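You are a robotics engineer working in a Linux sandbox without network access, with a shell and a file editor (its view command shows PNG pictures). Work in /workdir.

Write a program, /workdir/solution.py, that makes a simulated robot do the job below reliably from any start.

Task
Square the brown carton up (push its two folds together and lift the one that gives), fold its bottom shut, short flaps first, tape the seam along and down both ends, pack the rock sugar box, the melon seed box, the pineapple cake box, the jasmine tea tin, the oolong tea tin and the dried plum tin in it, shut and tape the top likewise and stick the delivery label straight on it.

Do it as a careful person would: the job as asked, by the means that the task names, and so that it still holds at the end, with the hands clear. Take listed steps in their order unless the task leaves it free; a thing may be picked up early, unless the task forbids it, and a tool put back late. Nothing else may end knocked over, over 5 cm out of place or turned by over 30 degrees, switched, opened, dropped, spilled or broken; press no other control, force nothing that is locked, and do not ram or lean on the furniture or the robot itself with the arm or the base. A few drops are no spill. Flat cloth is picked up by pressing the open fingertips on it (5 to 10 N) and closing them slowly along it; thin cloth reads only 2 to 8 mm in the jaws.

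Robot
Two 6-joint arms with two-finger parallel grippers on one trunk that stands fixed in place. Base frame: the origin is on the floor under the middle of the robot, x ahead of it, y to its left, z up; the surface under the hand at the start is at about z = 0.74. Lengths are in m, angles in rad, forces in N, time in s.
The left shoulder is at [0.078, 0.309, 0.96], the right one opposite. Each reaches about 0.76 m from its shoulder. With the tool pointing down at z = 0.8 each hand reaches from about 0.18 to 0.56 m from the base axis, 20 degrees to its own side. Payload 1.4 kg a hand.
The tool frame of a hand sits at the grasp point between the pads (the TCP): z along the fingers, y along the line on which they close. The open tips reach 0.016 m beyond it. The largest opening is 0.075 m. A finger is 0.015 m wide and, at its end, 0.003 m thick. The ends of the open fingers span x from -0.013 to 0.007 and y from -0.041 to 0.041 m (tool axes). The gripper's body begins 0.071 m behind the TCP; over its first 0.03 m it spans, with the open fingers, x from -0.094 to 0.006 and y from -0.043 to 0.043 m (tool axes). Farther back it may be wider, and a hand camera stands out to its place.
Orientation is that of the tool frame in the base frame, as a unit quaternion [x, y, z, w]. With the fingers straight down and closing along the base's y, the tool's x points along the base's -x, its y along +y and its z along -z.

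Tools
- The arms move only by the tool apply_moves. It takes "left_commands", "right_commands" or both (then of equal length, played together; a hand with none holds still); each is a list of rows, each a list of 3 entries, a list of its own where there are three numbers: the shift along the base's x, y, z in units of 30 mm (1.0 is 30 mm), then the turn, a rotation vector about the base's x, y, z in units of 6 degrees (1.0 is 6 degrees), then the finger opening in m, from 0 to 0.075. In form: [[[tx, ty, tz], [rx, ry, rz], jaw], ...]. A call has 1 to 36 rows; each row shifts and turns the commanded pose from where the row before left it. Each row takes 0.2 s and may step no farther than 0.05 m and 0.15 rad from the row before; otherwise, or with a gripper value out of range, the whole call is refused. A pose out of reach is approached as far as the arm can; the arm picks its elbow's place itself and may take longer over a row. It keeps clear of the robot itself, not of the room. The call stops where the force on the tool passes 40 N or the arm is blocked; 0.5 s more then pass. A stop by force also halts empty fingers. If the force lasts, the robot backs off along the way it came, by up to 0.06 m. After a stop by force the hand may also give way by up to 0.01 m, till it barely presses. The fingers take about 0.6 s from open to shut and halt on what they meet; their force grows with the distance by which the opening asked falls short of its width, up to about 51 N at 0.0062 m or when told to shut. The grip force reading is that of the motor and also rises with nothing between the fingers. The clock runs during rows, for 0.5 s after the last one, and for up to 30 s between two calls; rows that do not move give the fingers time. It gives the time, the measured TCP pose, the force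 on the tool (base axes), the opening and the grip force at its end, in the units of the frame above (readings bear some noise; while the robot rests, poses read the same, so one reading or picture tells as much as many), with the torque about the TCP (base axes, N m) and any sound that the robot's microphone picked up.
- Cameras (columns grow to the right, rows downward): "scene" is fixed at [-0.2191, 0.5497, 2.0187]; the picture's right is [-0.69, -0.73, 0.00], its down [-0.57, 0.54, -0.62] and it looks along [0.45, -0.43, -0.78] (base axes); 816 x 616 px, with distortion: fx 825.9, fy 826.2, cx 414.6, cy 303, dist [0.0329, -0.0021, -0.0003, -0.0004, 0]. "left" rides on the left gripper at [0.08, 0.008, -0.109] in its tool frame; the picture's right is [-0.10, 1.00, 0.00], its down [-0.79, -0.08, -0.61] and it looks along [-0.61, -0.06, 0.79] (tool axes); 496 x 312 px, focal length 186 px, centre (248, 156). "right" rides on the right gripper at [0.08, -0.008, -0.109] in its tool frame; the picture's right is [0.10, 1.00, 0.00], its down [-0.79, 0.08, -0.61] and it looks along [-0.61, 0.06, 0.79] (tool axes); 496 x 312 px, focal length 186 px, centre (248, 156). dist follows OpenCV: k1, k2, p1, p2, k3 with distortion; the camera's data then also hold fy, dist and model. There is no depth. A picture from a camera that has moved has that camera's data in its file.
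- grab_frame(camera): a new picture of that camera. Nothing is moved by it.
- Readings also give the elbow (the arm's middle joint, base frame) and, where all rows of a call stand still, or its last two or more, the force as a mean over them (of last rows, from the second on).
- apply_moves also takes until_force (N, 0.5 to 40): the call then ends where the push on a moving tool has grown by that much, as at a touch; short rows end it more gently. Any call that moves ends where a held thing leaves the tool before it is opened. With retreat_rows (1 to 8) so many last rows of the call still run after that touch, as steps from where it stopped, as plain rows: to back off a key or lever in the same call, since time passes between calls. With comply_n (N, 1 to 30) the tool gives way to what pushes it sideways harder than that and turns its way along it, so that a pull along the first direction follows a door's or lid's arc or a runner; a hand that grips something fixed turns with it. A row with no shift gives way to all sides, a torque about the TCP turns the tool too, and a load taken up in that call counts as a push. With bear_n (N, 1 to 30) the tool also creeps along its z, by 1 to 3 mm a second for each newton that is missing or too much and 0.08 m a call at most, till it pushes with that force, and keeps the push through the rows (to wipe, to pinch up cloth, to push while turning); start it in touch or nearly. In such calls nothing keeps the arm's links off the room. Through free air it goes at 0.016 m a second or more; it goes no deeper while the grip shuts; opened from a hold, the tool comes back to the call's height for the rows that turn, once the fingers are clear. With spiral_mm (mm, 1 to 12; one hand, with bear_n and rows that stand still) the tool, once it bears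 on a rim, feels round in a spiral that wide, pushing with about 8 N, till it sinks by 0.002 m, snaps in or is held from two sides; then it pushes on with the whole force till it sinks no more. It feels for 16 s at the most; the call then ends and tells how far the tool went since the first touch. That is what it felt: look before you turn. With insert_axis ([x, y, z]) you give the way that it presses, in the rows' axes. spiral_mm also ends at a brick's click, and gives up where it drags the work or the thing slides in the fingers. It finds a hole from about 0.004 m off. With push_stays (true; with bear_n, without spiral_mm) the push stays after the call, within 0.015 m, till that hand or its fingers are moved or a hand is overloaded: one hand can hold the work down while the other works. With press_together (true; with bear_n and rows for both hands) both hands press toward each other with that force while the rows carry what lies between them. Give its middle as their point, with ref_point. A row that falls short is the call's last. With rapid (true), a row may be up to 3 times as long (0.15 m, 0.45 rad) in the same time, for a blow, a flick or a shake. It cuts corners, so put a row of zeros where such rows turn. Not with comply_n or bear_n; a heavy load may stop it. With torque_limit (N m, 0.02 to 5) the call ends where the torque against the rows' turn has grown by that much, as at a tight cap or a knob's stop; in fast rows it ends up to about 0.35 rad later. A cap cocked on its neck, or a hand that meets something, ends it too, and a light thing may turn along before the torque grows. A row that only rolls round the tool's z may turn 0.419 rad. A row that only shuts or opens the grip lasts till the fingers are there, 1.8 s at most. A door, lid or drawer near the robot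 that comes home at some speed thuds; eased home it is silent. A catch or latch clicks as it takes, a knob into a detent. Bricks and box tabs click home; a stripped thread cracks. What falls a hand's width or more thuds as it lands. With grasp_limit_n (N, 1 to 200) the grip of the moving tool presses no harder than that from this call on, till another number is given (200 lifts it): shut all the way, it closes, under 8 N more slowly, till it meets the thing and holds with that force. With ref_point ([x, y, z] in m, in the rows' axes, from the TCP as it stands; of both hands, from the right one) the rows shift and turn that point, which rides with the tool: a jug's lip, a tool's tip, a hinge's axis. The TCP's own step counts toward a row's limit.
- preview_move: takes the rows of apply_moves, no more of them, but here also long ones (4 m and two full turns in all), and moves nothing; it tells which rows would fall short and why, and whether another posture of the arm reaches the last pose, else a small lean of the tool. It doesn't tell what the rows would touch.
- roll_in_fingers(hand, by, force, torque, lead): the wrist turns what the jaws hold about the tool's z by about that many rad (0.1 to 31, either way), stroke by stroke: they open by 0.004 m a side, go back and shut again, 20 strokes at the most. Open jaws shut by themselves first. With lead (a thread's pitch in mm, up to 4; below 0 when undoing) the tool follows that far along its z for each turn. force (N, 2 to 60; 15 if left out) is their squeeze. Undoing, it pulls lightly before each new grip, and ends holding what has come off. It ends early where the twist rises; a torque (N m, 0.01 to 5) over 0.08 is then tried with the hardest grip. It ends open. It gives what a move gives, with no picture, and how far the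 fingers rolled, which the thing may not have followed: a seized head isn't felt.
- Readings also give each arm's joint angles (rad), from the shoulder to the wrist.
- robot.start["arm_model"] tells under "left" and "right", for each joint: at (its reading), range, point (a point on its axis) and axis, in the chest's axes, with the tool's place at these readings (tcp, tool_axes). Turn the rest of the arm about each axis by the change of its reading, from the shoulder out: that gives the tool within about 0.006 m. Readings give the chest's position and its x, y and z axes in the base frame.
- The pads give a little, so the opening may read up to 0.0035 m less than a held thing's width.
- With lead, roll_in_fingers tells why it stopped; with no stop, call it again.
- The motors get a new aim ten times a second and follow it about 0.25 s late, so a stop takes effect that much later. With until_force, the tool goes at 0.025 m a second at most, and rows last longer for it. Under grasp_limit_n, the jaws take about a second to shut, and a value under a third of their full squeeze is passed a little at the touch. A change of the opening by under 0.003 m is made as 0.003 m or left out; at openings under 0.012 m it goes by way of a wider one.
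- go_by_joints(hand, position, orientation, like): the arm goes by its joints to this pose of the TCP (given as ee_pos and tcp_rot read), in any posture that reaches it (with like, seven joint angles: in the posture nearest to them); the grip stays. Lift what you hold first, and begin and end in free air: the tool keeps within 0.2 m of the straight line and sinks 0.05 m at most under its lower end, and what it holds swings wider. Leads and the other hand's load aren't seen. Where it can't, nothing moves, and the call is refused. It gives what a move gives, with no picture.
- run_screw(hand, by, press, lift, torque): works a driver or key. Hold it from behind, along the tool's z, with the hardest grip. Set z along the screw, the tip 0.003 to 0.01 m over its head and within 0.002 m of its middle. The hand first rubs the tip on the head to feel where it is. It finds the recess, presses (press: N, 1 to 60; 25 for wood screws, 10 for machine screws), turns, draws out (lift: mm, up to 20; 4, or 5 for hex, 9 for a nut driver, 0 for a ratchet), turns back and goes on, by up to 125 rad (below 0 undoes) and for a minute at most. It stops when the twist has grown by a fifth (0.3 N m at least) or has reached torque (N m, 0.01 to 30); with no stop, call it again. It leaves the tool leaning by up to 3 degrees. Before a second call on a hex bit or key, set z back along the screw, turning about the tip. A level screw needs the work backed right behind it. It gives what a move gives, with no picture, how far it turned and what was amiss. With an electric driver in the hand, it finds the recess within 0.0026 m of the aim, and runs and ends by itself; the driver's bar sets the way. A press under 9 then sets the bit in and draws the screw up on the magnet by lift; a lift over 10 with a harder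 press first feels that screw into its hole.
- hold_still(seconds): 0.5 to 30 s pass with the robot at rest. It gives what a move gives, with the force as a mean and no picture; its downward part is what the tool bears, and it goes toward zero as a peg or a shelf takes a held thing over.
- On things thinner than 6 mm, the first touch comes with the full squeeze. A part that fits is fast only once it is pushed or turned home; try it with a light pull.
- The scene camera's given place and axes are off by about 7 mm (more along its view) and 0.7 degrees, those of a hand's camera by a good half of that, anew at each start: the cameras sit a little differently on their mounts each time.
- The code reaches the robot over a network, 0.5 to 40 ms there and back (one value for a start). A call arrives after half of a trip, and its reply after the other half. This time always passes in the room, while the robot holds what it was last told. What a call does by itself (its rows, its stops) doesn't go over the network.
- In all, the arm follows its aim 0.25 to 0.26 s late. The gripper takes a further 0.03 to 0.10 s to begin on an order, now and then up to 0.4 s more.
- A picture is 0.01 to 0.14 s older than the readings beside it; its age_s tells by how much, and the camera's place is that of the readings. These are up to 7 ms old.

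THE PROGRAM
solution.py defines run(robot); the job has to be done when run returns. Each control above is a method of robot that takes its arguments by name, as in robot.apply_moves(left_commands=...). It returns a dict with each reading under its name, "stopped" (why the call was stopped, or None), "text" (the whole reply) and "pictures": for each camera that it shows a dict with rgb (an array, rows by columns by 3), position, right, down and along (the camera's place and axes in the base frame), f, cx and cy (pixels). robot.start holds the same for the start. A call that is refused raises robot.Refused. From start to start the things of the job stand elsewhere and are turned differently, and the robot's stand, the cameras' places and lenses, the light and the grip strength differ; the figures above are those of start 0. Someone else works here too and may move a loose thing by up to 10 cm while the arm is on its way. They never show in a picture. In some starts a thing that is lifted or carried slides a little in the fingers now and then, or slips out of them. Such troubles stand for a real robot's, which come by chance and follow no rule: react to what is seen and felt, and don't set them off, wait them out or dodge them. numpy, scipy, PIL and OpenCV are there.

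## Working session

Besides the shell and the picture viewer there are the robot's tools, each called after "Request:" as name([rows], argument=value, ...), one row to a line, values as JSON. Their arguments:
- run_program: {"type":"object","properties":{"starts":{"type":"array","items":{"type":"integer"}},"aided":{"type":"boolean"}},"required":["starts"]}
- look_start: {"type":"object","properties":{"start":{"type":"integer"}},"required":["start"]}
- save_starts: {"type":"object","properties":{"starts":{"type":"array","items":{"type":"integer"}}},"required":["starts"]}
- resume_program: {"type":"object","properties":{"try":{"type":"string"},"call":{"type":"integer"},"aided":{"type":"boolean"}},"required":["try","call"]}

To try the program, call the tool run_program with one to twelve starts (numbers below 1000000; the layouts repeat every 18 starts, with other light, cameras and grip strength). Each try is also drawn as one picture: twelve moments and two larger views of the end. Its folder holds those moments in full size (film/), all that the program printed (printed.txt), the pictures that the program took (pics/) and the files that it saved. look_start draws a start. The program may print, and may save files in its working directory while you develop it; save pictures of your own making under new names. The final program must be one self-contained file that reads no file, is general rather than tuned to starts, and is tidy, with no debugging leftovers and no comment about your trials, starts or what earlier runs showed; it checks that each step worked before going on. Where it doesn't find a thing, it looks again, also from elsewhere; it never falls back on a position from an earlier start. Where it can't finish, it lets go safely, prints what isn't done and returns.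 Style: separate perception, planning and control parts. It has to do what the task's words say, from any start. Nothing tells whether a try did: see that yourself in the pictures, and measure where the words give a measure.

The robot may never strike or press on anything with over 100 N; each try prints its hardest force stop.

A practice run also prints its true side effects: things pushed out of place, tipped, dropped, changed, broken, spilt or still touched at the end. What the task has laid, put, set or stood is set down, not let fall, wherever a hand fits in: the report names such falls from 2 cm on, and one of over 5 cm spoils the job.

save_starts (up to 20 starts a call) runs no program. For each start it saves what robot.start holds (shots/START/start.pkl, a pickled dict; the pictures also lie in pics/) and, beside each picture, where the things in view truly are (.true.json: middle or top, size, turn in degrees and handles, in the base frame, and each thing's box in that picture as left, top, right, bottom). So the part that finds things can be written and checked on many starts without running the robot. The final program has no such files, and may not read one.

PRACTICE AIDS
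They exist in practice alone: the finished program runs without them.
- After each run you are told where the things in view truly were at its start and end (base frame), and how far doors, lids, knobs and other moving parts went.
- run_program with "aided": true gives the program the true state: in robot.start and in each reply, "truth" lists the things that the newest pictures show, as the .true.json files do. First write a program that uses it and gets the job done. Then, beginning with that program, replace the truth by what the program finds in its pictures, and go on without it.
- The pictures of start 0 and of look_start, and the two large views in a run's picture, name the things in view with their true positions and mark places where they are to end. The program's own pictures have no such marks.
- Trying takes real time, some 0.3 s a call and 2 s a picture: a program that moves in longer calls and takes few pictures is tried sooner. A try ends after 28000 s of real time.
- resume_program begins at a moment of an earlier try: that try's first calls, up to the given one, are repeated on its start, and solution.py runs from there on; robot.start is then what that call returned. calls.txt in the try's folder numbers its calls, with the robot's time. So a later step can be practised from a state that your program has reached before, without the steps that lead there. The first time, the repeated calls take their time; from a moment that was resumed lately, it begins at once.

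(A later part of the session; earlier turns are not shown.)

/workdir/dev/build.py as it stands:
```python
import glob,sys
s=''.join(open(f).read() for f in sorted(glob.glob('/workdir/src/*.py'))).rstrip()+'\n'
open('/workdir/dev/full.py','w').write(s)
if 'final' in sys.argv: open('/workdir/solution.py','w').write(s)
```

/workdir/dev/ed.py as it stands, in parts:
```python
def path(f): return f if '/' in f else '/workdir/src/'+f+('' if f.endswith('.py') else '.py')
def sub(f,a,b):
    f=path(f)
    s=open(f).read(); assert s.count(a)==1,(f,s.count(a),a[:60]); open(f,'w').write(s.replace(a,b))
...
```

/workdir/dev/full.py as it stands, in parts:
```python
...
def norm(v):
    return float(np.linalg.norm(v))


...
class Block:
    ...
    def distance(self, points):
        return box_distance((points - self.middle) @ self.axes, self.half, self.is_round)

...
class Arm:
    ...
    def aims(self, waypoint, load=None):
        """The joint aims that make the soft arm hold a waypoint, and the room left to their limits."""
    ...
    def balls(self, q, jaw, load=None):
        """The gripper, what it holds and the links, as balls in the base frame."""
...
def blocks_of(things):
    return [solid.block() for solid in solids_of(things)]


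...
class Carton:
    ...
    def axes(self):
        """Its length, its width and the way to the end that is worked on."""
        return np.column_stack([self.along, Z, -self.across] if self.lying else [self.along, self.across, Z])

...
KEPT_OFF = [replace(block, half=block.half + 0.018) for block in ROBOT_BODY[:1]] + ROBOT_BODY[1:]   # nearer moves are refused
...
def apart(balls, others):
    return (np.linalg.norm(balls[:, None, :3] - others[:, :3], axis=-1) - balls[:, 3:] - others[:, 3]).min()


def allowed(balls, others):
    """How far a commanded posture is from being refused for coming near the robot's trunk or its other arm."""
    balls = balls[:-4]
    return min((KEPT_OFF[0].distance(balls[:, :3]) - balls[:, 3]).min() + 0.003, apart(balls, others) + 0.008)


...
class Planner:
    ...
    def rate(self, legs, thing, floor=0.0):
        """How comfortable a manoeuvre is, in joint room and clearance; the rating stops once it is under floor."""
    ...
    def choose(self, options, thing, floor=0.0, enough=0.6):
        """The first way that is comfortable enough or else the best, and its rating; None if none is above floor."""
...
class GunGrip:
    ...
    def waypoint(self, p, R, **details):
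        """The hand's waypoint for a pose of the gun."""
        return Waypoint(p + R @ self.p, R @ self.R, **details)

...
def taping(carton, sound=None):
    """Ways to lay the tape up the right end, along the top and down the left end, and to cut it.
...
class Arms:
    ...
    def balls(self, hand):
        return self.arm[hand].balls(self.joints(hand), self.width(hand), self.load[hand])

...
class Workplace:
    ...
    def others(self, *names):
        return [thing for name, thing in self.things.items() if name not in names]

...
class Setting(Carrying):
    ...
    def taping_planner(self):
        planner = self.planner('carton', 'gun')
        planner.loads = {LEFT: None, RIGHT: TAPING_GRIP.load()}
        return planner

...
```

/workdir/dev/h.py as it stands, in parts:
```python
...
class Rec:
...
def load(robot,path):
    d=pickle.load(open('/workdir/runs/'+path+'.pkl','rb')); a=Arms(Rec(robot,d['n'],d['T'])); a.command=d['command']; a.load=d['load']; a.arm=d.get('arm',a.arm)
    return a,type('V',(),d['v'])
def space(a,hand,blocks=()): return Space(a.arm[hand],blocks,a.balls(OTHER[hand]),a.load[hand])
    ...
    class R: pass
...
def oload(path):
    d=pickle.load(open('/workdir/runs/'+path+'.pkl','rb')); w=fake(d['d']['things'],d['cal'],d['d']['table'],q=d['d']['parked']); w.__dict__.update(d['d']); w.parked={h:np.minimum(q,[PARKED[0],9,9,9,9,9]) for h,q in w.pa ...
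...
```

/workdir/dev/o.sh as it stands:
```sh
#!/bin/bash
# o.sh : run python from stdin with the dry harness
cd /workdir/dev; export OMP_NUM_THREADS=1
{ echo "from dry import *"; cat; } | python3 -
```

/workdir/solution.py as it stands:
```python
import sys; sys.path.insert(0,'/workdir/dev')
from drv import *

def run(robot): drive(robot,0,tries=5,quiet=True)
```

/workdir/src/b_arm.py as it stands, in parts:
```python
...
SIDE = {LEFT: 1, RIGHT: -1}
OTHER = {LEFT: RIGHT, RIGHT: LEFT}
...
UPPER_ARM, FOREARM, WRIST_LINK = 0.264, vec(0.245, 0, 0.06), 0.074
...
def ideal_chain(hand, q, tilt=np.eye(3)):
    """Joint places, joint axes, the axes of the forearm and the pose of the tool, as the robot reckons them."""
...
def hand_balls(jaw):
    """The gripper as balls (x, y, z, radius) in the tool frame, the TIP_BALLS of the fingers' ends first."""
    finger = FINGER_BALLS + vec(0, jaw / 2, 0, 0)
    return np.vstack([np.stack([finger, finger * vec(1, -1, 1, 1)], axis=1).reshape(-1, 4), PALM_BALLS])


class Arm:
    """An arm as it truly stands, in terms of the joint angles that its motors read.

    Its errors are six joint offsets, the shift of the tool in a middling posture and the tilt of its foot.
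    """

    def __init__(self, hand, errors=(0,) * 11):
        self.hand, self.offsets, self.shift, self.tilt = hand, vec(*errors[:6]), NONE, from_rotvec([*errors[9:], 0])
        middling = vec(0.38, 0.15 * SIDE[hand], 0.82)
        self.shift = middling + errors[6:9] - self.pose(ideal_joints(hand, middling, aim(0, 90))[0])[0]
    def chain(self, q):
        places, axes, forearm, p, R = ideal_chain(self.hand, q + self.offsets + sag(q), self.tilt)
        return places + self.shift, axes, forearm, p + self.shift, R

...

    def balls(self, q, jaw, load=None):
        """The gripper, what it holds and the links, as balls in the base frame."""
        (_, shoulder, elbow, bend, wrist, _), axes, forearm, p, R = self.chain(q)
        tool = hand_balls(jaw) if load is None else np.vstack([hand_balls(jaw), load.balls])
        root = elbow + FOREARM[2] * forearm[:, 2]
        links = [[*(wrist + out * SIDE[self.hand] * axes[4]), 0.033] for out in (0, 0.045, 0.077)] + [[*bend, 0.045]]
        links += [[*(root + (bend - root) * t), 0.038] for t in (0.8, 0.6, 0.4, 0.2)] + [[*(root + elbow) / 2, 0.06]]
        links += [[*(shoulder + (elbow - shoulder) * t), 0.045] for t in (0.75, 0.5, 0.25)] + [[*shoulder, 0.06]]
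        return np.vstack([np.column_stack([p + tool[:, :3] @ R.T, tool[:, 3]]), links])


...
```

```bash
cd /workdir; cat src/f0_plan.py; cat src/h_work2.py; cat src/i_setup.py; cat src/f2_flaps.py
```

```text
# ======================================================================================
# Planning: manoeuvres and where to do them
# ======================================================================================

class NoRoom(Trouble):
    """There is no way to do some work."""


@dataclass
class Leg:
    """A part of a manoeuvre: waypoints by hand, for one hand or for both in step."""
    chains: dict
    speed: float = 0.08     # 0 for any free way to the waypoint
    rows: int = 1           # at least so many to each waypoint
    exact: bool = False     # what friction leaves of the error is taken out at its end
    level: bool = False     # the same for hands that slide a thing over the table
    feels: bool = False     # it ends bearing down; the error in height that this shows is allowed for in later legs
    hold: float = 0.0       # seconds to stay at its end
    width: tuple = None     # the opening has to end between these
    slack: float = 0.04     # the hands have to end this near to their waypoints
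    sound: str = None       # what has to be heard during it
    opens: bool = False     # the carton has to be seen no longer flat at its end
    after: object = None    # how the thing that is worked on stands at its end
    swept: tuple = ()       # blocks that have to be clear of the other things
    comfort: float = 1.0    # it is rated no higher than this


def reach(hand, waypoint):
    return Leg({hand: [waypoint]}, 0)


def move(hand, *waypoints, **details):
    return Leg({hand: list(waypoints)}, **details)


def both(*pairs, **details):
    return Leg({hand: [pair[hand] for pair in pairs] for hand in SIDE}, **details)


def pinch_card(hand, waypoint):
    return move(hand, replace(waypoint, jaw=0), rows=4, width=(0.0005, 0.007))


def release(hand, waypoint, **details):
    return move(hand, waypoint, rows=3, **details)


class Planner:
    """Rates manoeuvres with a thing, given the arms, their postures and loads, and the other things."""

    def __init__(self, arms, postures, loads, blocks, table):
        self.arms, self.loads, self.blocks, self.table = arms, loads, blocks, table
        self.resting = {hand: arms[hand].balls(postures[hand], OPEN, loads[hand]) + vec(0, 0, 0, 0.02) for hand in SIDE}
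        self.rim = np.vstack([block.rim() for block in blocks + ROBOT_BODY])
        self.rim = self.rim[(self.rim[:, 2] > TABLE - 0.01) & (self.rim[:, 0] < 0.85)]

    def room_for(self, *blocks):
        return min(block.distance(self.rim).min() for block in blocks)

    def footing(self, carton):
        """How safely the carton stands there: on the table and clear of the other things."""
        hull = carton.hull()
        middle, corners = (self.table.room_at(carton.place + share * (hull.corners() - hull.middle)).min()
                           for share in ((0.5, 0.5) if carton.lying else (0.65, 1.0)))
        return min(self.room_for(hull), middle, corners + 0.0115) / 0.025

    def rate(self, legs, thing, floor=0.0):
        """How comfortable a manoeuvre is, in joint room and clearance; the rating stops once it is under floor."""
        worst = min([leg.comfort for leg in legs] + [self.room_for(*leg.swept) / 0.02 for leg in legs if leg.swept])
        for leg in legs:
            for hand, chain in leg.chains.items():
                for waypoint in chain:
                    if worst < floor:
                        return worst
                    worst = min(worst, self.arms[hand].aims(waypoint, self.loads[hand])[1] / 0.3)
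        balls, commanded, work = dict(self.resting), dict(self.resting), blocks_of([thing])
        for leg in legs:
            later = work if leg.after is None else blocks_of([leg.after])
            spaces = {hand: Space(self.arms[hand], self.blocks + work * (leg.speed == 0), None, self.loads[hand],
                                  work if later is work else ()) for hand in leg.chains}
            for waypoints in zip(*leg.chains.values()):
                for (hand, space), w in zip(spaces.items(), waypoints):
                    if worst < floor:
                        return worst
                    q = space.arm.joints(w.p, w.R)[0]
                    space.others, balls[hand] = balls[OTHER[hand]], space.arm.balls(q, w.jaw, space.load)
                    worst = min(worst, space.clearance(q, w.jaw, leg.speed == 0) / 0.02)
                    commanded[hand] = balls[hand]
                    if norm(w.force) > 4:
                        commanded[hand] = space.arm.balls(space.arm.aims(w, space.load)[0], w.jaw)
                        worst = min(worst, allowed(commanded[hand], commanded[OTHER[hand]]) / 0.012)
            work = later
        return worst

    def choose(self, options, thing, floor=0.0, enough=0.6):
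        """The first way that is comfortable enough or else the best, and its rating; None if none is above floor."""
        best = None
        for legs in options:
            rating = self.rate(legs, thing, floor)
            if rating > floor:
                best, floor = legs, rating
                if rating >= enough:
                    break
        return best, floor

    def can_slide(self, carton, floor=0.15):
        """Whether the hands can get at the carton to slide it."""
        return self.choose(shifting(carton, carton), carton, floor, floor)[0] is not None

    def way_to_work(self, carton, stations, work, least, enough, mover):
        """The places to slide the carton to, so as to bring it to the best station for some work; none if it can stay.

        Stations come with how far they are off, which counts against their comfort. work(carton) gives each manoeuvre
        that is to be done there as its options and the carton at its start. The mover is the planner for the sliding.
        """
        best, score = None, -1.0
        for off, station in [(-0.1, carton)] + stations * mover.can_slide(carton, 0.0):
            floor, rating = max(least, score + off) + 0.05, self.footing(station)
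            if floor > enough:
                break
            for options, start in work(station) if rating > floor else ():
                legs, found = self.choose(options, start, floor, min(rating, enough))
                rating = min(rating, found if legs else -1)
                if legs is None:
                    break
            if rating > floor and station is carton:
                best, score = [], rating - off
            elif rating > floor and mover.can_slide(station) and (route := mover.route(carton, station)):
                best, score = route, min(rating, enough) - off
        if best is None:
            raise NoRoom('there is no room to work on the carton')
        return best

    def route(self, carton, goal):
        """The places to slide the carton to, one after the other, so as to bring it to a goal; None if there is no way."""
        def rating(a, b, floor):
            return self.choose(shifting(a, moved_to(a, b)), a, floor, 0.25)[1]

        best, floor = [goal], rating(carton, goal, 0.0)
        stops = [replace(carton, place=(carton.place + goal.place) / 2 + vec(x, y, 0), yaw=carton.yaw + t * (goal.yaw - carton.yaw))
                 for x in np.arange(-0.09, 0.04, 0.03) for y in np.arange(-0.09, 0.07, 0.03) for t in (0.5, 0.2, 0.8)]
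        for stop in sorted(stops, key=lambda c: norm(c.place - carton.place) + norm(c.place - goal.place)):
            if floor < 0.2 and self.footing(stop) > floor + 0.05:
                found = rating(carton, stop, floor)
                found = min(found, rating(stop, goal, floor)) if found > floor else floor
                if found > floor:
                    best, floor = [stop, goal], found
        return best if floor > 0 else None


def stations_near(carton, place, yaw, leeway):
    """Ways for the carton to stand on the table, with how far each is off a place and yaw, the nearest first."""
    stations = [replace(carton, place=vec(x, y, TABLE), yaw=yaw + spin) for x in np.arange(0.24, 0.58, 0.015)
                for y in np.arange(-0.36, 0.13, 0.015) for spin in np.arange(-leeway, leeway + 1, leeway / 4)]
    return sorted(((norm(c.place - place) + 0.003 * abs(c.yaw - yaw), c) for c in stations), key=lambda pair: pair[0])


# ======================================================================================
# The job: carrying goods
# ======================================================================================

GOOD_GRIP = 12      # newtons


class Carrying(Workplace):
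    def loose_goods(self):
        return [self.things[good.name] for good in GOODS if good.name in self.things]

    def free_spots(self, good, near, gap):
        spots = np.array([[x, y, TABLE] for x in np.arange(0.26, 0.65, 0.015) for y in np.arange(-0.15, 0.3, 0.015)])
        room = np.min([block.distance(spots + 0.02 * Z) for block in blocks_of(self.others(good.name)) + self.fixtures], axis=0)
        return sorted(spots[(room > gap) & (self.table.room_at(spots) > 0.038)], key=lambda spot: norm(spot - near))

    def take(self, carry):
        arms, hand, good = self.arms, carry.hand, carry.good
        above, grasp = carry.taking
        width = (width_across(good, grasp) - 0.006, width_across(good, grasp) + 0.004)
        self.perform([move(hand, grasp.shifted(0.02 * Z), exact=True), move(hand, grasp, speed=0.05, exact=True, slack=0.008)])
        arms.limit_grip(hand, GOOD_GRIP)
        if not width[0] < arms.grip(hand, 0) < width[1]:
            raise Trouble(f'the {good.name} is not between the fingers, which are {arms.width(hand):.3f} m apart')
        arms.load[hand] = held(good, grasp)
        self.perform([move(hand, replace(grasp, jaw=0).shifted(0.012 * Z), replace(above, jaw=0), rows=3, width=width)])
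        return width

    def carry(self, carry):
        """Take a good and set it down; if its way is blocked, put it back."""
        arms, hand, name = self.arms, carry.hand, carry.good.name
        width = self.take(carry)
        del self.things[name]
        try:
            self.perform([reach(hand, carry.setting[0]),
                          *(move(hand, w, exact=True, width=width, slack=0.012) for w in carry.setting[:-1]),
                          move(hand, carry.setting[-1], speed=0.04, width=width, slack=0.018)])
        except Trouble:
            self.things[name] = carry.good
            if width[0] < arms.width(hand) < width[1]:
                self.draw_back(hand)
                self.travel(hand, replace(carry.taking[0], jaw=0), name)
                arms.go(hand, *(replace(w, jaw=0) for w in carry.taking), speed=0.05)
            raise
        arms.load[hand] = None
        if carry.packs:
            self.packed.append(carry.result)
        else:
            self.things[name] = carry.result
        arms.grip(hand, carry.leaving[0].jaw)
        arms.go(hand, *carry.leaving[1:], speed=0.06)
        arms.limit_grip(hand)
        if carry.packs and not self.is_there(carry.result):
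            self.things[name] = self.packed.pop()
            raise Trouble(f'the {name} is not to be seen in the carton')

    def make_carry(self, plan):
        """Make the carry that plan() gives, if any. A good that is not where it was planned for is planned for anew."""
        for _ in range(4):
            self.park()
            self.refresh()
            carry = plan()
            if carry is None:
                return False
            self.travel(carry.hand, carry.taking[0])
            seen = self.find(carry.good.name, carry.hand, from_here=True)
            seen = replace(seen, yaw=carry.good.yaw + (0 if seen.is_round else wrap(seen.yaw - carry.good.yaw, 180)))
            if norm(seen.place - carry.good.place) < 0.012 and abs(seen.yaw - carry.good.yaw) < 12:
                if norm(self.arms.pose(carry.hand)[0] - carry.taking[0].p) > 0.03:
                    self.park(OTHER[carry.hand])
                    self.travel(carry.hand, carry.taking[0])
                self.carry(replace(carry, good=seen, taking=[riding(w, carry.good, seen) for w in carry.taking]))
                return True
        raise Trouble('the goods do not stay where they are seen')

    def next_clearing(self):
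        for good in sorted(self.loose_goods(), key=lambda good: off_the_work(good.place)):
            if off_the_work(good.place) < 0:
                spaces = {hand: self.space(hand, good.name) for hand in SIDE}
                carry = clearing(spaces, good, self.free_spots(good, vec(0.4, 0.2, TABLE), 0.043))
                if carry:
                    return carry
        return None

    def clear_space(self):
        """Set the goods aside that stand where the carton is to be worked on."""
        for _ in range(2 * len(self.loose_goods())):
            if not self.attempt(self.make_carry, self.next_clearing):
                return


# ======================================================================================
# The job: setting the carton up, shutting and taping it
# ======================================================================================

TAPING_PLACE = vec(0.44, -0.14, TABLE)
FOLDED = {LEFT: 72, RIGHT: 45, FAR: 33, NEAR: 33}   # a flap that rests at this angle is folded well enough


class Setting(Carrying):
    """The steps that are done to the carton. Each goes on from what is seen, so that it can be tried again."""

    tape_begun = False      # whether the seam that is worked on may have some tape on it
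    gun_taken = None        # how the gun lay, while it is in the hand
    gun_fell = False

    def make_room(self, work, stance, enough, planner=None, least=0.0):
        """Slide the carton to where some work is comfortable, and on from there if it ends too far off.

        The stance is the best place and yaw for the work, and the leeway in the yaw.
        """
        self.clear_space()
        for share in (1, 0.6, 0.3):
            route = (planner or self.planner)().way_to_work(self.carton, stations_near(self.carton, *stance), work,
                                                            least * (share == 1), share * enough, self.planner())
            if not route:
                return
            for goal in route:
                self.manoeuvre(shifting(self.carton, moved_to(self.carton, goal)), 'move the carton')
                self.inspect()

    def square_up(self):
        if self.carton.lying and self.carton.shear < 68:
            self.make_room(lambda c: [(squaring(c), c)], (MIDDLE - 0.02 * Y, -96, 20), 0.4)
            self.manoeuvre(squaring(self.carton), 'square the carton up')
            if self.inspect(*self.shapes).shear < 68:
                raise Trouble('the carton is not square yet')

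    def roll(self):
        self.make_room(lambda c: [(rolling(c), c)], (MIDDLE, -88, 20), 0.35)
        before = self.carton
        self.manoeuvre(rolling(before), 'roll the carton')
        if self.inspect(before).lying == before.lying:
            raise Trouble('the carton has not rolled')

    def stand_up(self):
        if self.carton.lying:
            self.square_up()
            self.roll()

    def turn_over(self):
        while self.carton.lying or not self.carton.taped:
            self.roll()

    def fold_short_flaps(self):
        """Goods under the right flap keep it from being bent in as far as the left one."""
        farthest = {RIGHT: 92 if self.packed else 135, LEFT: 135}
        due = [side for side in farthest if self.carton.flaps[side] < FOLDED[side]]
        for i, side in enumerate(due):
            self.make_room(lambda c: [(folding_short(c, later, farthest[later]), c) for later in due[i:]],
                           (MIDDLE + 0.03 * Y, -88, 25), 0.2 if i else 0.35)
            self.manoeuvre(folding_short(self.carton, side, farthest[side]), f'fold the {side} flap')
            if self.inspect().flaps[side] < FOLDED[side]:
                raise Trouble(f'the {side} flap has sprung back')

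    def fold_long_flaps(self):
        """They are folded where the carton can still be moved once there is no upright flap to hold it by."""
        def work(carton):
            folded = carton.with_flaps(near=46, far=46)
            return [*((folding_long(carton, later), carton) for later in due[i:]), (shoving(folded, folded), folded)]

        due = [side for side in (FAR, NEAR) if self.carton.flaps[side] < FOLDED[side]]
        for i, side in enumerate(due):
            self.make_room(work, (TAPING_PLACE, -55, 32), 0.2 if i else 0.35)
            self.manoeuvre(folding_long(self.carton, side), f'fold the {side} flap')
            if self.inspect().flaps[side] < FOLDED[side]:
                raise Trouble(f'the {side} flap has sprung back')

    def slide_gun(self, goal, slack):
        """Slide the gun until it is near enough to a goal."""
        for _ in range(7):
            gun = self.things['gun']
            if norm(gun.place - goal.place) + 0.0014 * abs(wrap(gun.yaw - goal.yaw)) < slack:
                return
            self.park()
            self.perform(gun_toward(self.planner('gun'), gun, goal), 'gun')
            self.park(RIGHT)
            self.find('gun', RIGHT)
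        raise Trouble('the tape gun does not go where it should')

    def put_gun_home(self):
        if self.find('gun', RIGHT).flipped:
            raise Trouble('the tape gun lies upside down')
        self.slide_gun(self.gun_home, 0.03)

    def take_gun(self):
        self.slide_gun(gun_staging(self.planner('gun'), self.find('gun', RIGHT)), 0.012)
        self.manoeuvre(taking_gun(self.things['gun']), 'take the tape gun', 'gun')
        grasp, self.arms.load[RIGHT] = self.arms.here(RIGHT), TAPING_GRIP.load()
        self.gun_taken = self.things.pop('gun')
        self.perform([move(RIGHT, grasp.shifted(0.01 * Z), grasp.shifted(0.06 * Z), rows=4, width=HANDLE_WIDTH)])

    def put_gun_down(self):
        """Lay the gun back as it lay."""
        down = TAPING_GRIP.waypoint(*self.gun_taken.pose())
        self.park(LEFT)
        self.perform([reach(RIGHT, down.shifted(0.06 * Z)), move(RIGHT, down.shifted(0.012 * Z), rows=4, exact=True),
                      move(RIGHT, down.shifted(0.002 * Z), rows=4, width=HANDLE_WIDTH)])
        self.arms.load[RIGHT], self.things['gun'], self.gun_taken = None, self.gun_taken, None
        self.perform([move(RIGHT, down, rows=4), release(RIGHT, replace(down, jaw=0.05)),
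                      move(RIGHT, down.shifted(0.085 * Z, jaw=0.05))])

    def free_hands(self):
        """The gun is laid down first. If it has slipped out of the fingers, it is looked for later."""
        if self.gun_taken and self.arms.width(RIGHT) > HANDLE_WIDTH[0] / 2:
            self.draw_back(RIGHT)
            self.back_off(LEFT)
            self.put_gun_down()
        elif self.gun_taken:
            self.things['gun'], self.gun_taken, self.gun_fell = self.gun_taken, None, True
        super().free_hands()

    def is_taped(self):
        """Whether tape shows all along the seam and down both ends."""
        for spots, facing in self.carton.tape_spots():
            covered = np.zeros(len(spots), bool)
            for view in self.views_of(spots, facing):
                covered |= tape_shown(view, self.carton, spots, facing)
                if covered.all():
                    break
            if covered.mean() < 0.8:
                return False
        return True

    def lay_tape(self):
        """With the gun in hand, run it over the seam. Where tape lies already, none is heard to come off the roll."""
        sound = None if self.tape_begun else 'rip'
        self.tape_begun, self.arms.sounds = True, []
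        self.manoeuvre(taping(self.carton, sound), 'tape the seam', floor=-0.3)

    def taping_planner(self):
        planner = self.planner('carton', 'gun')
        planner.loads = {LEFT: None, RIGHT: TAPING_GRIP.load()}
        return planner

    def tape(self):
        if self.gun_fell:
            self.put_gun_home()
            self.gun_fell = False
        if not (self.carton.is_shut() and self.is_taped()):
            self.fold_long_flaps()
            self.make_room(lambda c: [(taping(c), c)], (TAPING_PLACE, -46, 18), 0.45, self.taping_planner)
            self.take_gun()
            self.lay_tape()
            self.put_gun_down()
            if not self.inspect(self.carton.with_flaps(near=55, far=55)).is_shut() or not self.is_taped():
                raise Trouble('the seam is not taped')
        self.tape_begun = False


# ======================================================================================
# Planning: the flaps
# ======================================================================================

# A flap's angle, with the push on a short flap or the torque on a long one that takes it there.
SHORT_PUSH = [(0, 1), (10, 3), (20, 4), (30, 5), (45, 5), (60, 5), (75, 5), (92, 5), (110, 5), (125, 5), (135, 6)]
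LONG_TWIST = [(0, 0), (10, 0.3), (20, 0.45), (35, 0.4), (50, 0.3), (65, 0.28), (80, 0.27)]
LONGEST_LEAD = 0.065    # an arm that pushes lightly from farther off than this counts as blocked


def on_flap(carton, side, waypoint, angle=None):
    """A waypoint that is given for an upright flap, turned with that flap."""
    hinge, way, _ = carton.hinge(side)
    return waypoint.turned(turn(way, -(carton.flaps[side] if angle is None else angle)), hinge)


def bracing(carton, hand):
    """Ways to steady the carton by its near flap: the legs that take hold and those that let go.

    The flap is held a little outward, so that the short flaps don't catch on its ends.
    """
    for pitch, flip in itertools.product((50, 70, 35, 95), (0, 180)):
        along = SIDE[hand] * carton.along
        upright = Waypoint(carton.hinge(NEAR)[0] + 0.05 * Z - 0.06 * along, aim(azimuth(along), pitch, flip), 0.05)
        grasp, hold = on_flap(carton, NEAR, upright), replace(on_flap(carton, NEAR, upright, -2), jaw=0)
        above = grasp.turned(turn(carton.along, 12), grasp.p).shifted(0.052 * Z - 0.02 * along)
        yield ([reach(hand, above), move(hand, grasp), pinch_card(hand, grasp),
                move(hand, hold, exact=True), move(hand, replace(hold, force=-3 * Z), rows=3)],
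               [move(hand, hold, replace(grasp, jaw=0), rows=2), release(hand, grasp), move(hand, above)])


def folding_short(carton, side, farthest):
    """Ways to push a short flap in with the hand on its side, near the wall that the other hand steadies."""
    square = replace(carton, shear=90)
    result = riding_wall(square, carton).with_flaps(**{side: 0.6 * farthest})
    for (take_hold, let_go), slant in itertools.product(bracing(carton, OTHER[side]), (20, 30, None)):
        def pushing(angle, push, lean=None, radius=0.06):
            stance = riding_wall(replace(carton, shear=np.interp(angle, [0, 30], [carton.shear, 90])), carton)
            hinge, way, into = stance.hinge(side)
            out, onward = cos(angle) * Z + sin(angle) * into, cos(angle) * into - sin(angle) * Z
            aside = np.interp(angle, [30, 75], [0.04, 0]) if slant is None else np.interp(angle, [45, 75], [0.05, 0.026])
            tip = hinge + SIDE[side] * aside * way + radius * out - 0.005 * onward
            lean = np.interp(angle, [30, 60, 110], [30, 18, 4]) if lean is None else lean
            if slant is None:
                return fingertip(tip - 0.006 * onward, aim(azimuth(SIDE[side] * carton.along), 68 - 0.8 * lean), push * onward)
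            return fingertip(tip, inward(side, carton.yaw, lean, slant - np.interp(angle, [40, 90], [0, 15])), push * onward)

        yield [*take_hold, reach(side, pushing(-30, 0, 30, 0.095)),
               move(side, pushing(-20, 0), after=result.with_flaps(**{side: farthest})),
               move(side, *(pushing(*stage) for stage in SHORT_PUSH if stage[0] <= 45), rows=4, slack=0.035),
               move(side, *(pushing(*stage) for stage in SHORT_PUSH if 45 < stage[0] <= farthest), rows=4, hold=7),
               move(side, *(pushing(angle, 0) for angle in (100, 70, 40) if angle < farthest),
                    pushing(25, 0, 30, 0.1), rows=2, after=result),
               *let_go]


def riding_wall(carton, before):
    """The carton shifted so that its near wall is where it was before."""
    return replace(carton, place=carton.place + before.wall(NEAR)[0] - carton.wall(NEAR)[0])


def keeping_down(carton):
    """Ways for the right fingertip to keep the right flap down: the legs that press it, and the one that leaves it."""
    hinge, _, into = carton.hinge(RIGHT)
    first = min(carton.flaps[RIGHT], 75)
    for flip, pitch in ((0, 85), (180, 60), (0, 70), (180, 80)):
        def down(angle, push, up=0.0):
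            point = hinge - 0.036 * carton.across + 0.052 * (cos(angle) * Z + sin(angle) * into) + (0.002 + up) * Z
            lean = turn(heading(azimuth(point - arm_base(RIGHT)) - 90), 200 * up)
            return pressing(point, lean @ aim(carton.yaw + flip, pitch), push)

        yield ([reach(RIGHT, down(first, 0, 0.075)),
                move(RIGHT, down(first, 0, 0.012), down((first + 95) / 2, 1.8), down(95, 3), rows=4,
                     after=carton.with_flaps(right=88))],
               [move(RIGHT, down(85, 0), down(first, 0, 0.075), rows=3)])


def folding_long(carton, side):
    """Ways to pinch a long flap at its left end and fold it; the hand lies so flat that it passes the other one.

    The right flap is kept down while the first long flap goes over it.
    """
    hinge, way, _ = carton.hinge(side)
    aids = keeping_down(carton) if side == FAR else [([], [])]
    for (press, leave), pitch in itertools.product(aids, (6, 12, 0)):
        grasp = Waypoint(hinge - 0.095 * carton.along + 0.046 * Z, aim(carton.yaw, pitch), 0.04)

        def folded(angle, torque=0.0, push=3.0 if carton.taped else 5.0, jaw=0.0):
            held = replace(on_flap(carton, side, grasp, angle), jaw=jaw, force=-push * Z, point=hinge, torque=-torque * way)
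            return replace(held, force=held.force * LONGEST_LEAD / max(LONGEST_LEAD, Arm(LEFT).lead(held)))

        def state(angle):
            return carton.with_flaps(**{side: angle, RIGHT: 88})

        taken, loose = on_flap(carton, side, grasp), folded(50, 0, 0, 0.025)
        stages = [stage for stage in LONG_TWIST if stage[0] >= min(carton.flaps[side] - 5, 80)]
        yield [reach(LEFT, taken.shifted(0.03 * Z - 0.06 * carton.along)),
               move(LEFT, taken.shifted(0.004 * Z - 0.045 * carton.along), exact=True), move(LEFT, taken, slack=0.012),
               pinch_card(LEFT, taken), *press,
               *(move(LEFT, folded(*stage), rows=4, hold=12 * (stage is stages[-1]), width=(0.0005, 0.008), slack=0.02,
                      after=state(stage[0])) for stage in stages),
               move(LEFT, replace(loose, jaw=0), rows=6, after=state(50)), release(LEFT, loose),
               move(LEFT, loose.shifted(0.005 * Z - 0.05 * carton.along), loose.shifted(0.05 * Z - 0.06 * carton.along),
                    after=state(46)), *leave]
```

```bash
cd /workdir; ls runs/120_start64 | head -30; cat dev/dry.py | head -90; grep -n "def dump" -A12 dev/h.py; grep -n "class Rec" -A30 dev/h.py
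```

```text
0.pkl
1.pkl
2.pkl
3.pkl
4.pkl
5.pkl
6.pkl
7.pkl
cal.pkl
calls.txt
film
film.png
log.txt
pics
printed.txt
solution.py
trouble.pkl
views.pkl
"""run steps offline with perfect arms and eyes"""
from drv import *
def dry(w,log=None):
    a=w.arms; w.ratings=[]
    def put(h,q,jaw):
        p,M=ideal_pose(h,q); a.reply.update({h+'_ee_pos':p,h+'_tcp_rot':Rotation.from_matrix(M).as_quat(),h+'_joint angles':np.insert(q,2,0),h+'_width':jaw}); a.command[h]=(p,M,jaw)
    def follow(speed=0,rows=0,**chains):
        for h,c in chains.items():
            for x in c: a._command_for(h,x)
            put(h,a.arm[h].joints(c[-1].p,c[-1].R)[0],c[-1].jaw)
    a.follow=follow; a.by_joints=lambda h,qs,jaw,sp:put(h,qs[-1],jaw); a.settle=a.wait=lambda *x:None; a.heard=lambda s:True
    perform=w.perform
    w.perform=lambda legs,*n:perform([replace(l,width=None) for l in legs],*n); w.attempt=lambda f,*x,**k:f(*x)
    def take(c):
        w.ratings.append(c.hand[0]+' '+c.good.name.split()[0]+'>'*c.packs); a.load[c.hand]=held(c.good,c.taking[1]); a.go(c.hand,replace(c.taking[0],jaw=0)); return (0,1)
    w.take=take
    def inspect(*g,**k): w.park(); return w.things['carton']
    w.inspect=inspect; w.find=lambda n,*x,**k:w.things[n]; w.refresh=lambda:None
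    w.lies_flat=lambda:False; w.is_taped=lambda:True; w.is_there=lambda g:g.name!='label'; w.see_label=lambda:label_on(w.carton,-1); w.eyes.look=lambda c:None; full.colour_share=lambda *a:0
    m=w.manoeuvre
    def man(options,what,name='carton',floor=0.0):
        options=list(options); c=w.things[name]; r=w.planner(name).choose(options,c)[1]; w.ratings.append(f'{what}@{c.place[0]:.2f},{c.place[1]:.2f},{c.yaw:.0f}={r:.1f}'.replace('the ','').replace('0.','.')); m(options,what,name,floor)
    def grip(h,jaw,limit=None): put(h,a.joints(h),jaw); return jaw
    a.grip=grip; a.limit_grip=lambda *x:None
    w.manoeuvre=man
    return w
ALL='square_up stand_up fold_short_flaps tape turn_over pack fold_short_flaps tape put_gun_home stick_label'.split()
def load(path):
    if not path.isdigit(): return oload(path.replace('@','087_start'))
    import off; w=off.world(int(path)); w.shapes=[]; w.gun_home=w.things['gun']; return w
def play(path,steps,quiet=False):
    w=dry(load(path)); t0=time.process_time()
    try:
        for s in steps or ALL: n,*x=s.split(); t1=time.process_time(); getattr(w,n)(*x); w.ratings+=[f'{n} {time.process_time()-t1:.0f}s =0']*(time.process_time()-t1>25)
    except Trouble as e: pickle.dump((w.things,w.packed,w.arms.load),open('/tmp/dry_'+path.split('/')[0].split('start')[-1]+'.pkl','wb')); w.ratings.append(f'TROUBLE {e} in {s} '+' < '.join(f.name for f in traceback.extract_tb(e.__traceback__)[:1:-1] if 'full' in f.filename))
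    low=lambda r:'TROUBLE' in r or '=' in r and float(r.split('=')[1])<0.25
    print(path,'; '.join(r for r in w.ratings if not quiet or low(r)),f'| n {len(w.ratings)} cpu {time.process_time()-t0:.0f}',flush=True); return w
def one(s): play(str(s),[],True)
if __name__=='__main__':
    if sys.argv[1]=='all':
        import multiprocessing; multiprocessing.Pool(2).map(one,[int(x) for x in sys.argv[2:]] or range(18),1)
    else: play(sys.argv[1],sys.argv[2:])
68:def dump(w): pickle.dump(w.eyes.seen,open('views.pkl','wb'))
69-def views(run):
70-    return [(n,c,replace(v,rgb=v.rgb.astype(np.float32)),th,T) for n,c,v,th,T in pickle.load(open(f'/workdir/runs/{run}/views.pkl','rb'))]
71-def session(robot,path,body):
72-    w=wload(robot,path); watch(w)
73-    try: body(w,w.arms)
74-    except Trouble as e: print('TROUBLE',e,'|',' < '.join(f'{f.name}:{f.lineno}' for f in traceback.extract_tb(e.__traceback__)[:0:-1]),'call',w.arms.robot.n)
75-    finally: dump(w)
76-def diag(P,legs,carton,lim=0.5):
77-    balls,cm,work=dict(P.resting),dict(P.resting),blocks_of([carton])
78-    for i,leg in enumerate(legs):
79-        later=work if leg.after is None else blocks_of([leg.after]); bad={}
80-        if leg.swept and P.room_for(*leg.swept)/0.02<lim: print(' leg',i,'swept',round(P.room_for(*leg.swept),3))
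7:class Rec:
8-    def __init__(s,robot,n=0,truth=None):
9-        s._r=robot; s.n=n; s.start=robot.start; s.Refused=robot.Refused; s.T=truth or {}; s._note(robot.start)
10-    def _note(s,r):
11-        for t in r.get('truth',[]): s.T[t['name']]=t
12-    def __getattr__(s,k):
13-        f=getattr(s._r,k)
14-        def g(**a):
15-            s.n+=1; r=f(**a); s._note(r); return r
16-        return g
17-def state(a,names='FBF BBF LBF RBF LW'):
18-    t=a.robot.T; s=''
19-    for k,v in t.items():
20-        if k.startswith('brown carton ') and 'now' in v:
21-            n=''.join(w[0] for w in k.split()[2:]).upper()
22-            if n in names.split(): s+=f" {n}={v['now']:.0f}"
23-    c=t['brown carton']; return f"{c['centre']} yaw {c['yaw']} tilt {c['tilt']}{s}"
24-def save(a,name,**v):
25-    d=dict(n=a.robot.n,T=a.robot.T,command=a.command,load=a.load,arm=a.arm,v=v)
26-    pickle.dump(d,open(name+'.pkl','wb')); print('CHECKPOINT',name,'call',a.robot.n)
27-def load(robot,path):
28-    d=pickle.load(open('/workdir/runs/'+path+'.pkl','rb')); a=Arms(Rec(robot,d['n'],d['T'])); a.command=d['command']; a.load=d['load']; a.arm=d.get('arm',a.arm)
29-    return a,type('V',(),d['v'])
30-def space(a,hand,blocks=()): return Space(a.arm[hand],blocks,a.balls(OTHER[hand]),a.load[hand])
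31-def travel(a,hand,w,blocks=()):
32-    q1,room=a.arm[hand].joints(w.p,w.R)
33-    if room<0: raise Trouble(f'unreachable {q1}')
34-    a.by_joints(hand,plan_travel(space(a,hand,blocks),a.joints(hand),q1,w.jaw),w.jaw)
35-def park(a,hand,blocks=(),jaw=OPEN): travel(a,hand,Waypoint(*a.arm[hand].pose(PARKED),jaw),blocks)
36-def grab(a,c): return a.picture(c)
37-def things(a):
```

```bash
cd /workdir; sed -n 860,878p runs/120_start64/calls.txt | cut -c1-250; dev/o.sh <<'E'
names=[f'f{i//2}' for i in range(BOTH_FINGERS)]+[f'p{i}' for i in range(9)]+['hub','cam','c1','c2']+['w0','w1','w2','bend','fa.8','fa.6','fa.4','fa.2','elb','ua1','ua2','ua3','sh']
def pairs(A,B,n=4):
    d=np.linalg.norm(A[:,None,:3]-B[:,:3],axis=-1)-A[:,3:]-B[:,3]
    idx=np.dstack(np.unravel_index(np.argsort(d.ravel()),d.shape))[0][:n]
    return ' '.join(f'{names[i]}-{names[j]}:{d[i,j]*1e3:.0f}' for i,j in idx)
w=oload('120_start64/trouble'); c=w.carton
print(c.place,c.yaw)
P=w.taping_planner()
legs,r=P.choose(taping(c),c,-0.3); print(r)
cm={}
for i,leg in enumerate(legs):
    for k,ws in enumerate(zip(*leg.chains.values())):
        for h,x in zip(leg.chains,ws):
            q=w.arms.arm[h].aims(x,P.loads[h])[0]
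            cm[h]=w.arms.arm[h].balls(q,x.jaw); 
            cm[h+'i']=Arm(h).balls(q-sag(q),x.jaw)
        if i>=8 and len(cm)==4: print(i,k,''.join(h[0] for h in leg.chains),pairs(cm['lefti'],cm['righti']),'|',pairs(cm['left'],cm['right'],1))
E
```

```text
860 1824.0 s apply_moves
861 1825.2 s apply_moves
862 1825.9 s apply_moves
863 1829.6 s apply_moves
864 1836.0 s apply_moves
865 1840.7 s apply_moves
866 1843.2 s apply_moves
867 1847.3 s apply_moves
868 1853.1 s apply_moves
869 1856.8 s apply_moves
870 1860.1 s apply_moves
871 1860.8 s go_by_joints
872 1861.6 s apply_moves
873 1862.3 s go_by_joints
874 1863.3 s apply_moves
875 1864.0 s go_by_joints
876 1864.7 s go_by_joints
877 1865.6 s apply_moves
878 1866.5 s apply_moves
[ 0.435 -0.149  0.74 ] -54.399289964200214
0.3619578697400221
8 0 l f10-f0:66 f10-f0:68 f10-f0:69 f10-f0:70 | f10-f0:66
8 1 l f10-f0:83 f10-f0:85 f10-f0:85 f10-f0:87 | f10-f0:83
8 2 l p0-f0:120 p1-f0:121 f10-f0:122 p0-f0:122 | p1-f0:121
9 0 r p0-f0:91 p0-f0:93 p1-f0:97 p0-f1:97 | p0-f0:92
9 1 r p0-f0:80 p0-f0:81 p0-f1:88 p1-f0:89 | p0-f0:81
9 2 r p0-f0:74 p0-f0:75 p0-f1:83 p0-f1:85 | p0-f0:74
9 3 r bend-f0:71 bend-f0:72 p0-f0:75 p0-f0:75 | p0-f0:73
9 4 r bend-f0:52 bend-f0:52 fa.8-f0:60 fa.8-f0:60 | bend-f0:52
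9 5 r elb-f10:56 fa.8-f0:59 elb-f10:59 fa.8-f0:60 | fa.8-f0:58
10 0 r elb-f10:42 elb-f10:43 fa.4-f6:56 elb-p1:57 | elb-f10:47
10 1 r elb-f10:24 elb-f10:27 fa.6-f0:36 fa.6-f0:37 | elb-f10:28
10 2 r ua1-f10:13 elb-f10:13 elb-f6:17 elb-f6:24 | elb-f10:12
10 3 r ua1-f10:22 ua1-f10:27 ua1-p2:38 elb-f10:38 | ua1-f10:28
11 0 l ua1-f10:28 ua1-f10:32 ua1-p2:42 ua1-p1:43 | ua1-f10:34
11 1 l ua1-f10:30 ua1-f10:33 ua1-p2:44 ua1-p1:44 | ua1-f10:36
11 2 l ua1-f10:19 ua1-f10:23 ua1-p1:32 ua1-p2:32 | ua1-f10:26
11 3 l ua1-f10:11 ua1-f10:15 ua1-p2:25 ua1-p1:26 | ua1-f10:17
11 4 l ua1-f10:1 ua1-f10:8 elb-f10:15 ua1-p2:17 | ua1-f10:6
12 0 lr elb-f10:19 ua1-f10:28 elb-p0:29 elb-f10:34 | elb-f10:21
12 1 lr elb-f10:31 elb-p0:36 ua1-f10:43 ua1-f10:46 | elb-f10:34
13 0 lr elb-f10:42 elb-p0:45 ua1-f10:50 ua1-f10:50 | elb-f10:45
13 1 lr elb-f10:56 ua1-f10:57 elb-p0:57 ua1-f10:60 | elb-f10:58
13 2 lr ua1-f10:64 ua1-p0:67 elb-p0:68 elb-f10:69 | elb-p0:70
14 0 r elb-f10:50 elb-p0:56 ua1-f10:61 elb-f10:62 | elb-f10:54
14 1 r elb-f10:47 elb-f10:52 elb-p0:56 elb-p1:58 | elb-f10:53
14 2 r fa.4-f10:49 elb-f10:50 elb-f10:53 fa.6-f6:53 | fa.4-f10:47
14 3 r fa.6-f6:43 fa.4-f10:44 fa.4-f10:48 fa.6-f6:49 | fa.6-f6:42
15 0 lr elb-f10:17 elb-f10:20 elb-p1:34 elb-p0:34 | elb-f10:22
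16 0 l elb-f10:35 elb-f10:37 elb-p1:48 elb-p0:48 | elb-f10:40
16 1 l elb-f10:61 elb-f10:62 ua1-f10:66 ua1-p2:69 | elb-f10:67
```

```bash
cd /workdir; cat dev/ed.py; python3 - <<'E'
import sys; sys.path.insert(0,'dev')
from ed import *
sub('b_arm','''class Arm:
    """An arm as it truly stands''','''def arm_balls(hand, chain, jaw, load=None):
    """The gripper, what it holds and the links, as balls in the base frame; the last four are the upper arm."""
    (_, shoulder, elbow, bend, wrist, _), axes, forearm, p, R = chain
    tool = hand_balls(jaw) if load is None else np.vstack([hand_balls(jaw), load.balls])
    root = elbow + FOREARM[2] * forearm[:, 2]
    links = [[*(wrist + out * SIDE[hand] * axes[4]), 0.033] for out in (0, 0.045, 0.077)] + [[*bend, 0.045]]
    links += [[*(root + (bend - root) * t), 0.038] for t in (0.8, 0.6, 0.4, 0.2)] + [[*(root + elbow) / 2, 0.06]]
    links += [[*(shoulder + (elbow - shoulder) * t), 0.045] for t in (0.75, 0.5, 0.25)] + [[*shoulder, 0.06]]
    return np.vstack([np.column_stack([p + tool[:, :3] @ R.T, tool[:, 3]]), links])


class Arm:
    """An arm as it truly stands''')
s=open('src/b_arm.py').read()
a=s.index('    def balls(self, q, jaw, load=None):'); z=s.index('@dataclass\nclass Load')
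s=s[:a]+'''    def balls(self, q, jaw, load=None):
        return arm_balls(self.hand, self.chain(q), jaw, load)

    def commanded_balls(self, waypoint, load=None):
        """The arm as the robot reckons it when it is told to hold a waypoint."""
        return arm_balls(self.hand, ideal_chain(self.hand, self.aims(waypoint, load)[0]), waypoint.jaw)


'''+s[z:]
open('src/b_arm.py','w').write(s)
sub('e_travel','''    balls = balls[:-4]
    return min((KEPT_OFF[0].distance(balls[:, :3]) - balls[:, 3]).min() + 0.003, apart(balls, others) + 0.008)''',
'''    return min((KEPT_OFF[0].distance(balls[:-4, :3]) - balls[:-4, 3]).min() + 0.003, apart(balls, others) + 0.008,
               apart(balls[-4:], others) - 0.012, apart(balls, others[-4:]) - 0.012)''')
sub('f0_plan','''        balls, commanded, work = dict(self.resting), dict(self.resting), blocks_of([thing])
''','''        balls, pushes, work = dict(self.resting), {}, blocks_of([thing])
''')
sub('f0_plan','''                    commanded[hand] = balls[hand]
                    if norm(w.force) > 4:
                        commanded[hand] = space.arm.balls(space.arm.aims(w, space.load)[0], w.jaw)
                        worst = min(worst, allowed(commanded[hand], commanded[OTHER[hand]]) / 0.012)
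''','''                    pushes[hand] = norm(w.force) > 4
                    if any(pushes.values()):
                        commanded[hand] = space.arm.commanded_balls(w, space.load)
                        worst = min(worst, allowed(commanded[hand], commanded[OTHER[hand]]) / 0.012)
''')
E
sed -n 76,100p dev/h.py
```

```text
def path(f): return f if '/' in f else '/workdir/src/'+f+('' if f.endswith('.py') else '.py')
def sub(f,a,b):
    f=path(f)
    s=open(f).read(); assert s.count(a)==1,(f,s.count(a),a[:60]); open(f,'w').write(s.replace(a,b))
def cut(f,a,z,b):
    """replace from the start of a up to the start of z (end of file if z is None)"""
    f=path(f)
    s=open(f).read(); assert s.count(a)==1,(f,s.count(a),a[:60]); i=s.index(a); j=len(s) if z is None else s.index(z,i+1); open(f,'w').write(s[:i]+b+s[j:])
def diag(P,legs,carton,lim=0.5):
    balls,cm,work=dict(P.resting),dict(P.resting),blocks_of([carton])
    for i,leg in enumerate(legs):
        later=work if leg.after is None else blocks_of([leg.after]); bad={}
        if leg.swept and P.room_for(*leg.swept)/0.02<lim: print(' leg',i,'swept',round(P.room_for(*leg.swept),3))
        for k,ws in enumerate(zip(*leg.chains.values())):
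            for h,w in zip(leg.chains,ws):
                s=Space(P.arms[h],P.blocks+work*(leg.speed==0),balls[OTHER[h]],P.loads[h],work if later is work else ())
                q=s.arm.joints(w.p,w.R)[0]; qa,room=s.arm.aims(w,s.load); b=balls[h]=s.arm.balls(q,w.jaw,s.load); c=s.clearance(q,w.jaw,leg.speed==0)
                if room/0.3<min(lim,bad.get(h+'q',(9,))[0]): bad[h+'q']=(room/0.3,f'#{k} q {np.degrees(q).round()} aim {np.degrees(qa).round()}')
                if norm(w.force)>4:
                    cm[h]=s.arm.balls(qa,w.jaw); al=allowed(cm[h],cm[OTHER[h]])/0.012
                    if al<min(lim,bad.get(h+'a',(9,))[0]): bad[h+'a']=(al,f'#{k} allowed; apart {apart(cm[h][:-4],cm[OTHER[h]]):.3f}')
                else: cm[h]=b
                if c/0.02<min(lim,bad.get(h+'c',(9,))[0]):
                    b=b[:-4]; g=box_distance((b[None,:,:3]-s.middles[:,None])@s.axes,s.halves[:,None],s.rounds)-b[:,3]; m=np.unravel_index(np.abs(g-c).argmin(),g.shape)
                    o=np.linalg.norm(b[:,None,:3]-s.others[:,:3],axis=-1)-b[:,3:]-s.others[:,3]
                    bad[h+'c']=(c/0.02,f'#{k} '+(f'block {m[0]} {s.middles[m[0]].round(2)} ball {m[1]}/{len(b)}' if abs(g[m]-c)<1e-9 else f'other arm {np.unravel_index(o.argmin(),o.shape)}'.replace('np.int64','') if abs(o.min()-c)<1e-9 else f'table/self ball {(b[:,2]-b[:,3]).argmin()}'))
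        for k,(v,t) in bad.items(): print(f' leg {i} {k} {v:.2f} {t}')
        work=later

Arm.tilt=np.eye(3)
```

```bash
cd /workdir; python3 - <<'E'
import sys; sys.path.insert(0,'dev')
from ed import *
sub('f0_plan','''        balls, pushes, work = dict(self.resting), {}, blocks_of([thing])
''','''        balls, commanded, pushes, work = dict(self.resting), dict(self.resting), {}, blocks_of([thing])
''')
sub('f0_plan','''                    if any(pushes.values()):
                        commanded[hand] = space.arm.commanded_balls(w, space.load)
''','''                    commanded[hand] = space.arm.commanded_balls(w, space.load) if pushes[hand] or space.load else balls[hand]
                    if any(pushes.values()):
''')
sub('/workdir/dev/h.py','''                if norm(w.force)>4:
                    cm[h]=s.arm.balls(qa,w.jaw); al=allowed(cm[h],cm[OTHER[h]])/0.012
                    if al<min(lim,bad.get(h+'a',(9,))[0]): bad[h+'a']=(al,f'#{k} allowed; apart {apart(cm[h][:-4],cm[OTHER[h]]):.3f}')
                else: cm[h]=b
''','''                ps[h]=norm(w.force)>4; cm[h]=s.arm.commanded_balls(w,s.load) if ps[h] or s.load else b
                if any(ps.values()):
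                    al=allowed(cm[h],cm[OTHER[h]])/0.012
                    if al<min(lim,bad.get(h+'a',(9,))[0]): bad[h+'a']=(al,f'#{k} allowed; apart {apart(cm[h],cm[OTHER[h]]):.3f}')
''')
sub('/workdir/dev/h.py','''    balls,cm,work=dict(P.resting),dict(P.resting),blocks_of([carton])''','''    balls,cm,work=dict(P.resting),dict(P.resting),blocks_of([carton]); ps={}''')
E
python3 dev/build.py; dev/o.sh <<'E'
import glob,os
for f in sorted(glob.glob('/workdir/runs/120_start*/[48].pkl'))+['/workdir/runs/120_start64/trouble.pkl']:
    n=f[14:-4]; w=oload(n); c=w.carton; P=w.taping_planner()
    rs=[P.rate(l,c,-2) for l in taping(c)]
    print(n,c.place[:2].round(3),round(c.yaw),np.round(rs,2))
E
```

```text
120_start64/4 [ 0.421 -0.136] -44 [ 0.55  0.68  0.55  0.64 -0.04 -0.04]
120_start65/4 [ 0.419 -0.152] -45 [ 0.68  0.68  0.64  0.64 -0.14 -0.14]
120_start65/8 [ 0.432 -0.166] -54 [-0.73 -0.28 -0.73  0.23 -0.95 -1.37]
120_start68/4 [ 0.42  -0.154] -45 [ 0.41  0.41  0.41  0.41 -0.   -0.  ]
120_start68/8 [ 0.434 -0.15 ] -54 [-1.11 -1.05 -0.73 -0.36 -2.17 -1.3 ]
120_start71/4 [ 0.433 -0.13 ] -47 [ 0.45  0.15  0.64  0.57 -0.48 -0.48]
120_start71/8 [ 0.465 -0.133] -46 [-0.48  0.6  -0.48  0.64 -0.48 -0.64]
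120_start72/4 [ 0.421 -0.133] -43 [0.58 0.7  0.58 0.64 0.37 0.37]
120_start72/8 [ 0.434 -0.151] -53 [-0.79  0.02 -0.79  0.3  -1.24 -1.18]
120_start73/4 [ 0.435 -0.132] -45 [ 0.81  0.75  0.64  0.64 -0.14 -0.14]
120_start73/8 [ 0.467 -0.133] -45 [-0.53  0.79 -0.53  0.64 -0.53 -0.1 ]
120_start74/4 [ 0.433 -0.129] -47 [ 0.29 -0.02  0.54  0.42 -0.55 -0.61]
120_start75/4 [ 0.434 -0.137] -46 [0.81 0.81 0.64 0.64 0.16 0.16]
120_start75/8 [ 0.466 -0.135] -46 [-0.53  0.77 -0.53  0.64 -0.53  0.28]
120_start76/4 [ 0.434 -0.13 ] -46 [ 0.81  0.81  0.64  0.64 -0.03 -0.03]
120_start76/8 [ 0.451 -0.149] -50 [-0.48  0.55 -0.48  0.55 -0.72 -0.8 ]
120_start77/4 [ 0.435 -0.14 ] -44 [ 0.76  0.76  0.64  0.64 -0.2  -0.2 ]
120_start77/8 [ 0.471 -0.137] -45 [-0.42  0.57 -0.42  0.64 -0.46 -0.46]
120_start78/4 [ 0.437 -0.14 ] -44 [ 0.79  0.79  0.64  0.64 -0.18 -0.18]
120_start78/8 [ 0.47  -0.135] -45 [-0.43  0.78 -0.43  0.64 -0.43 -0.21]
120_start64/trouble [ 0.435 -0.149] -54 [-1.45 -1.1  -0.78 -0.7  -2.04 -1.76]
```

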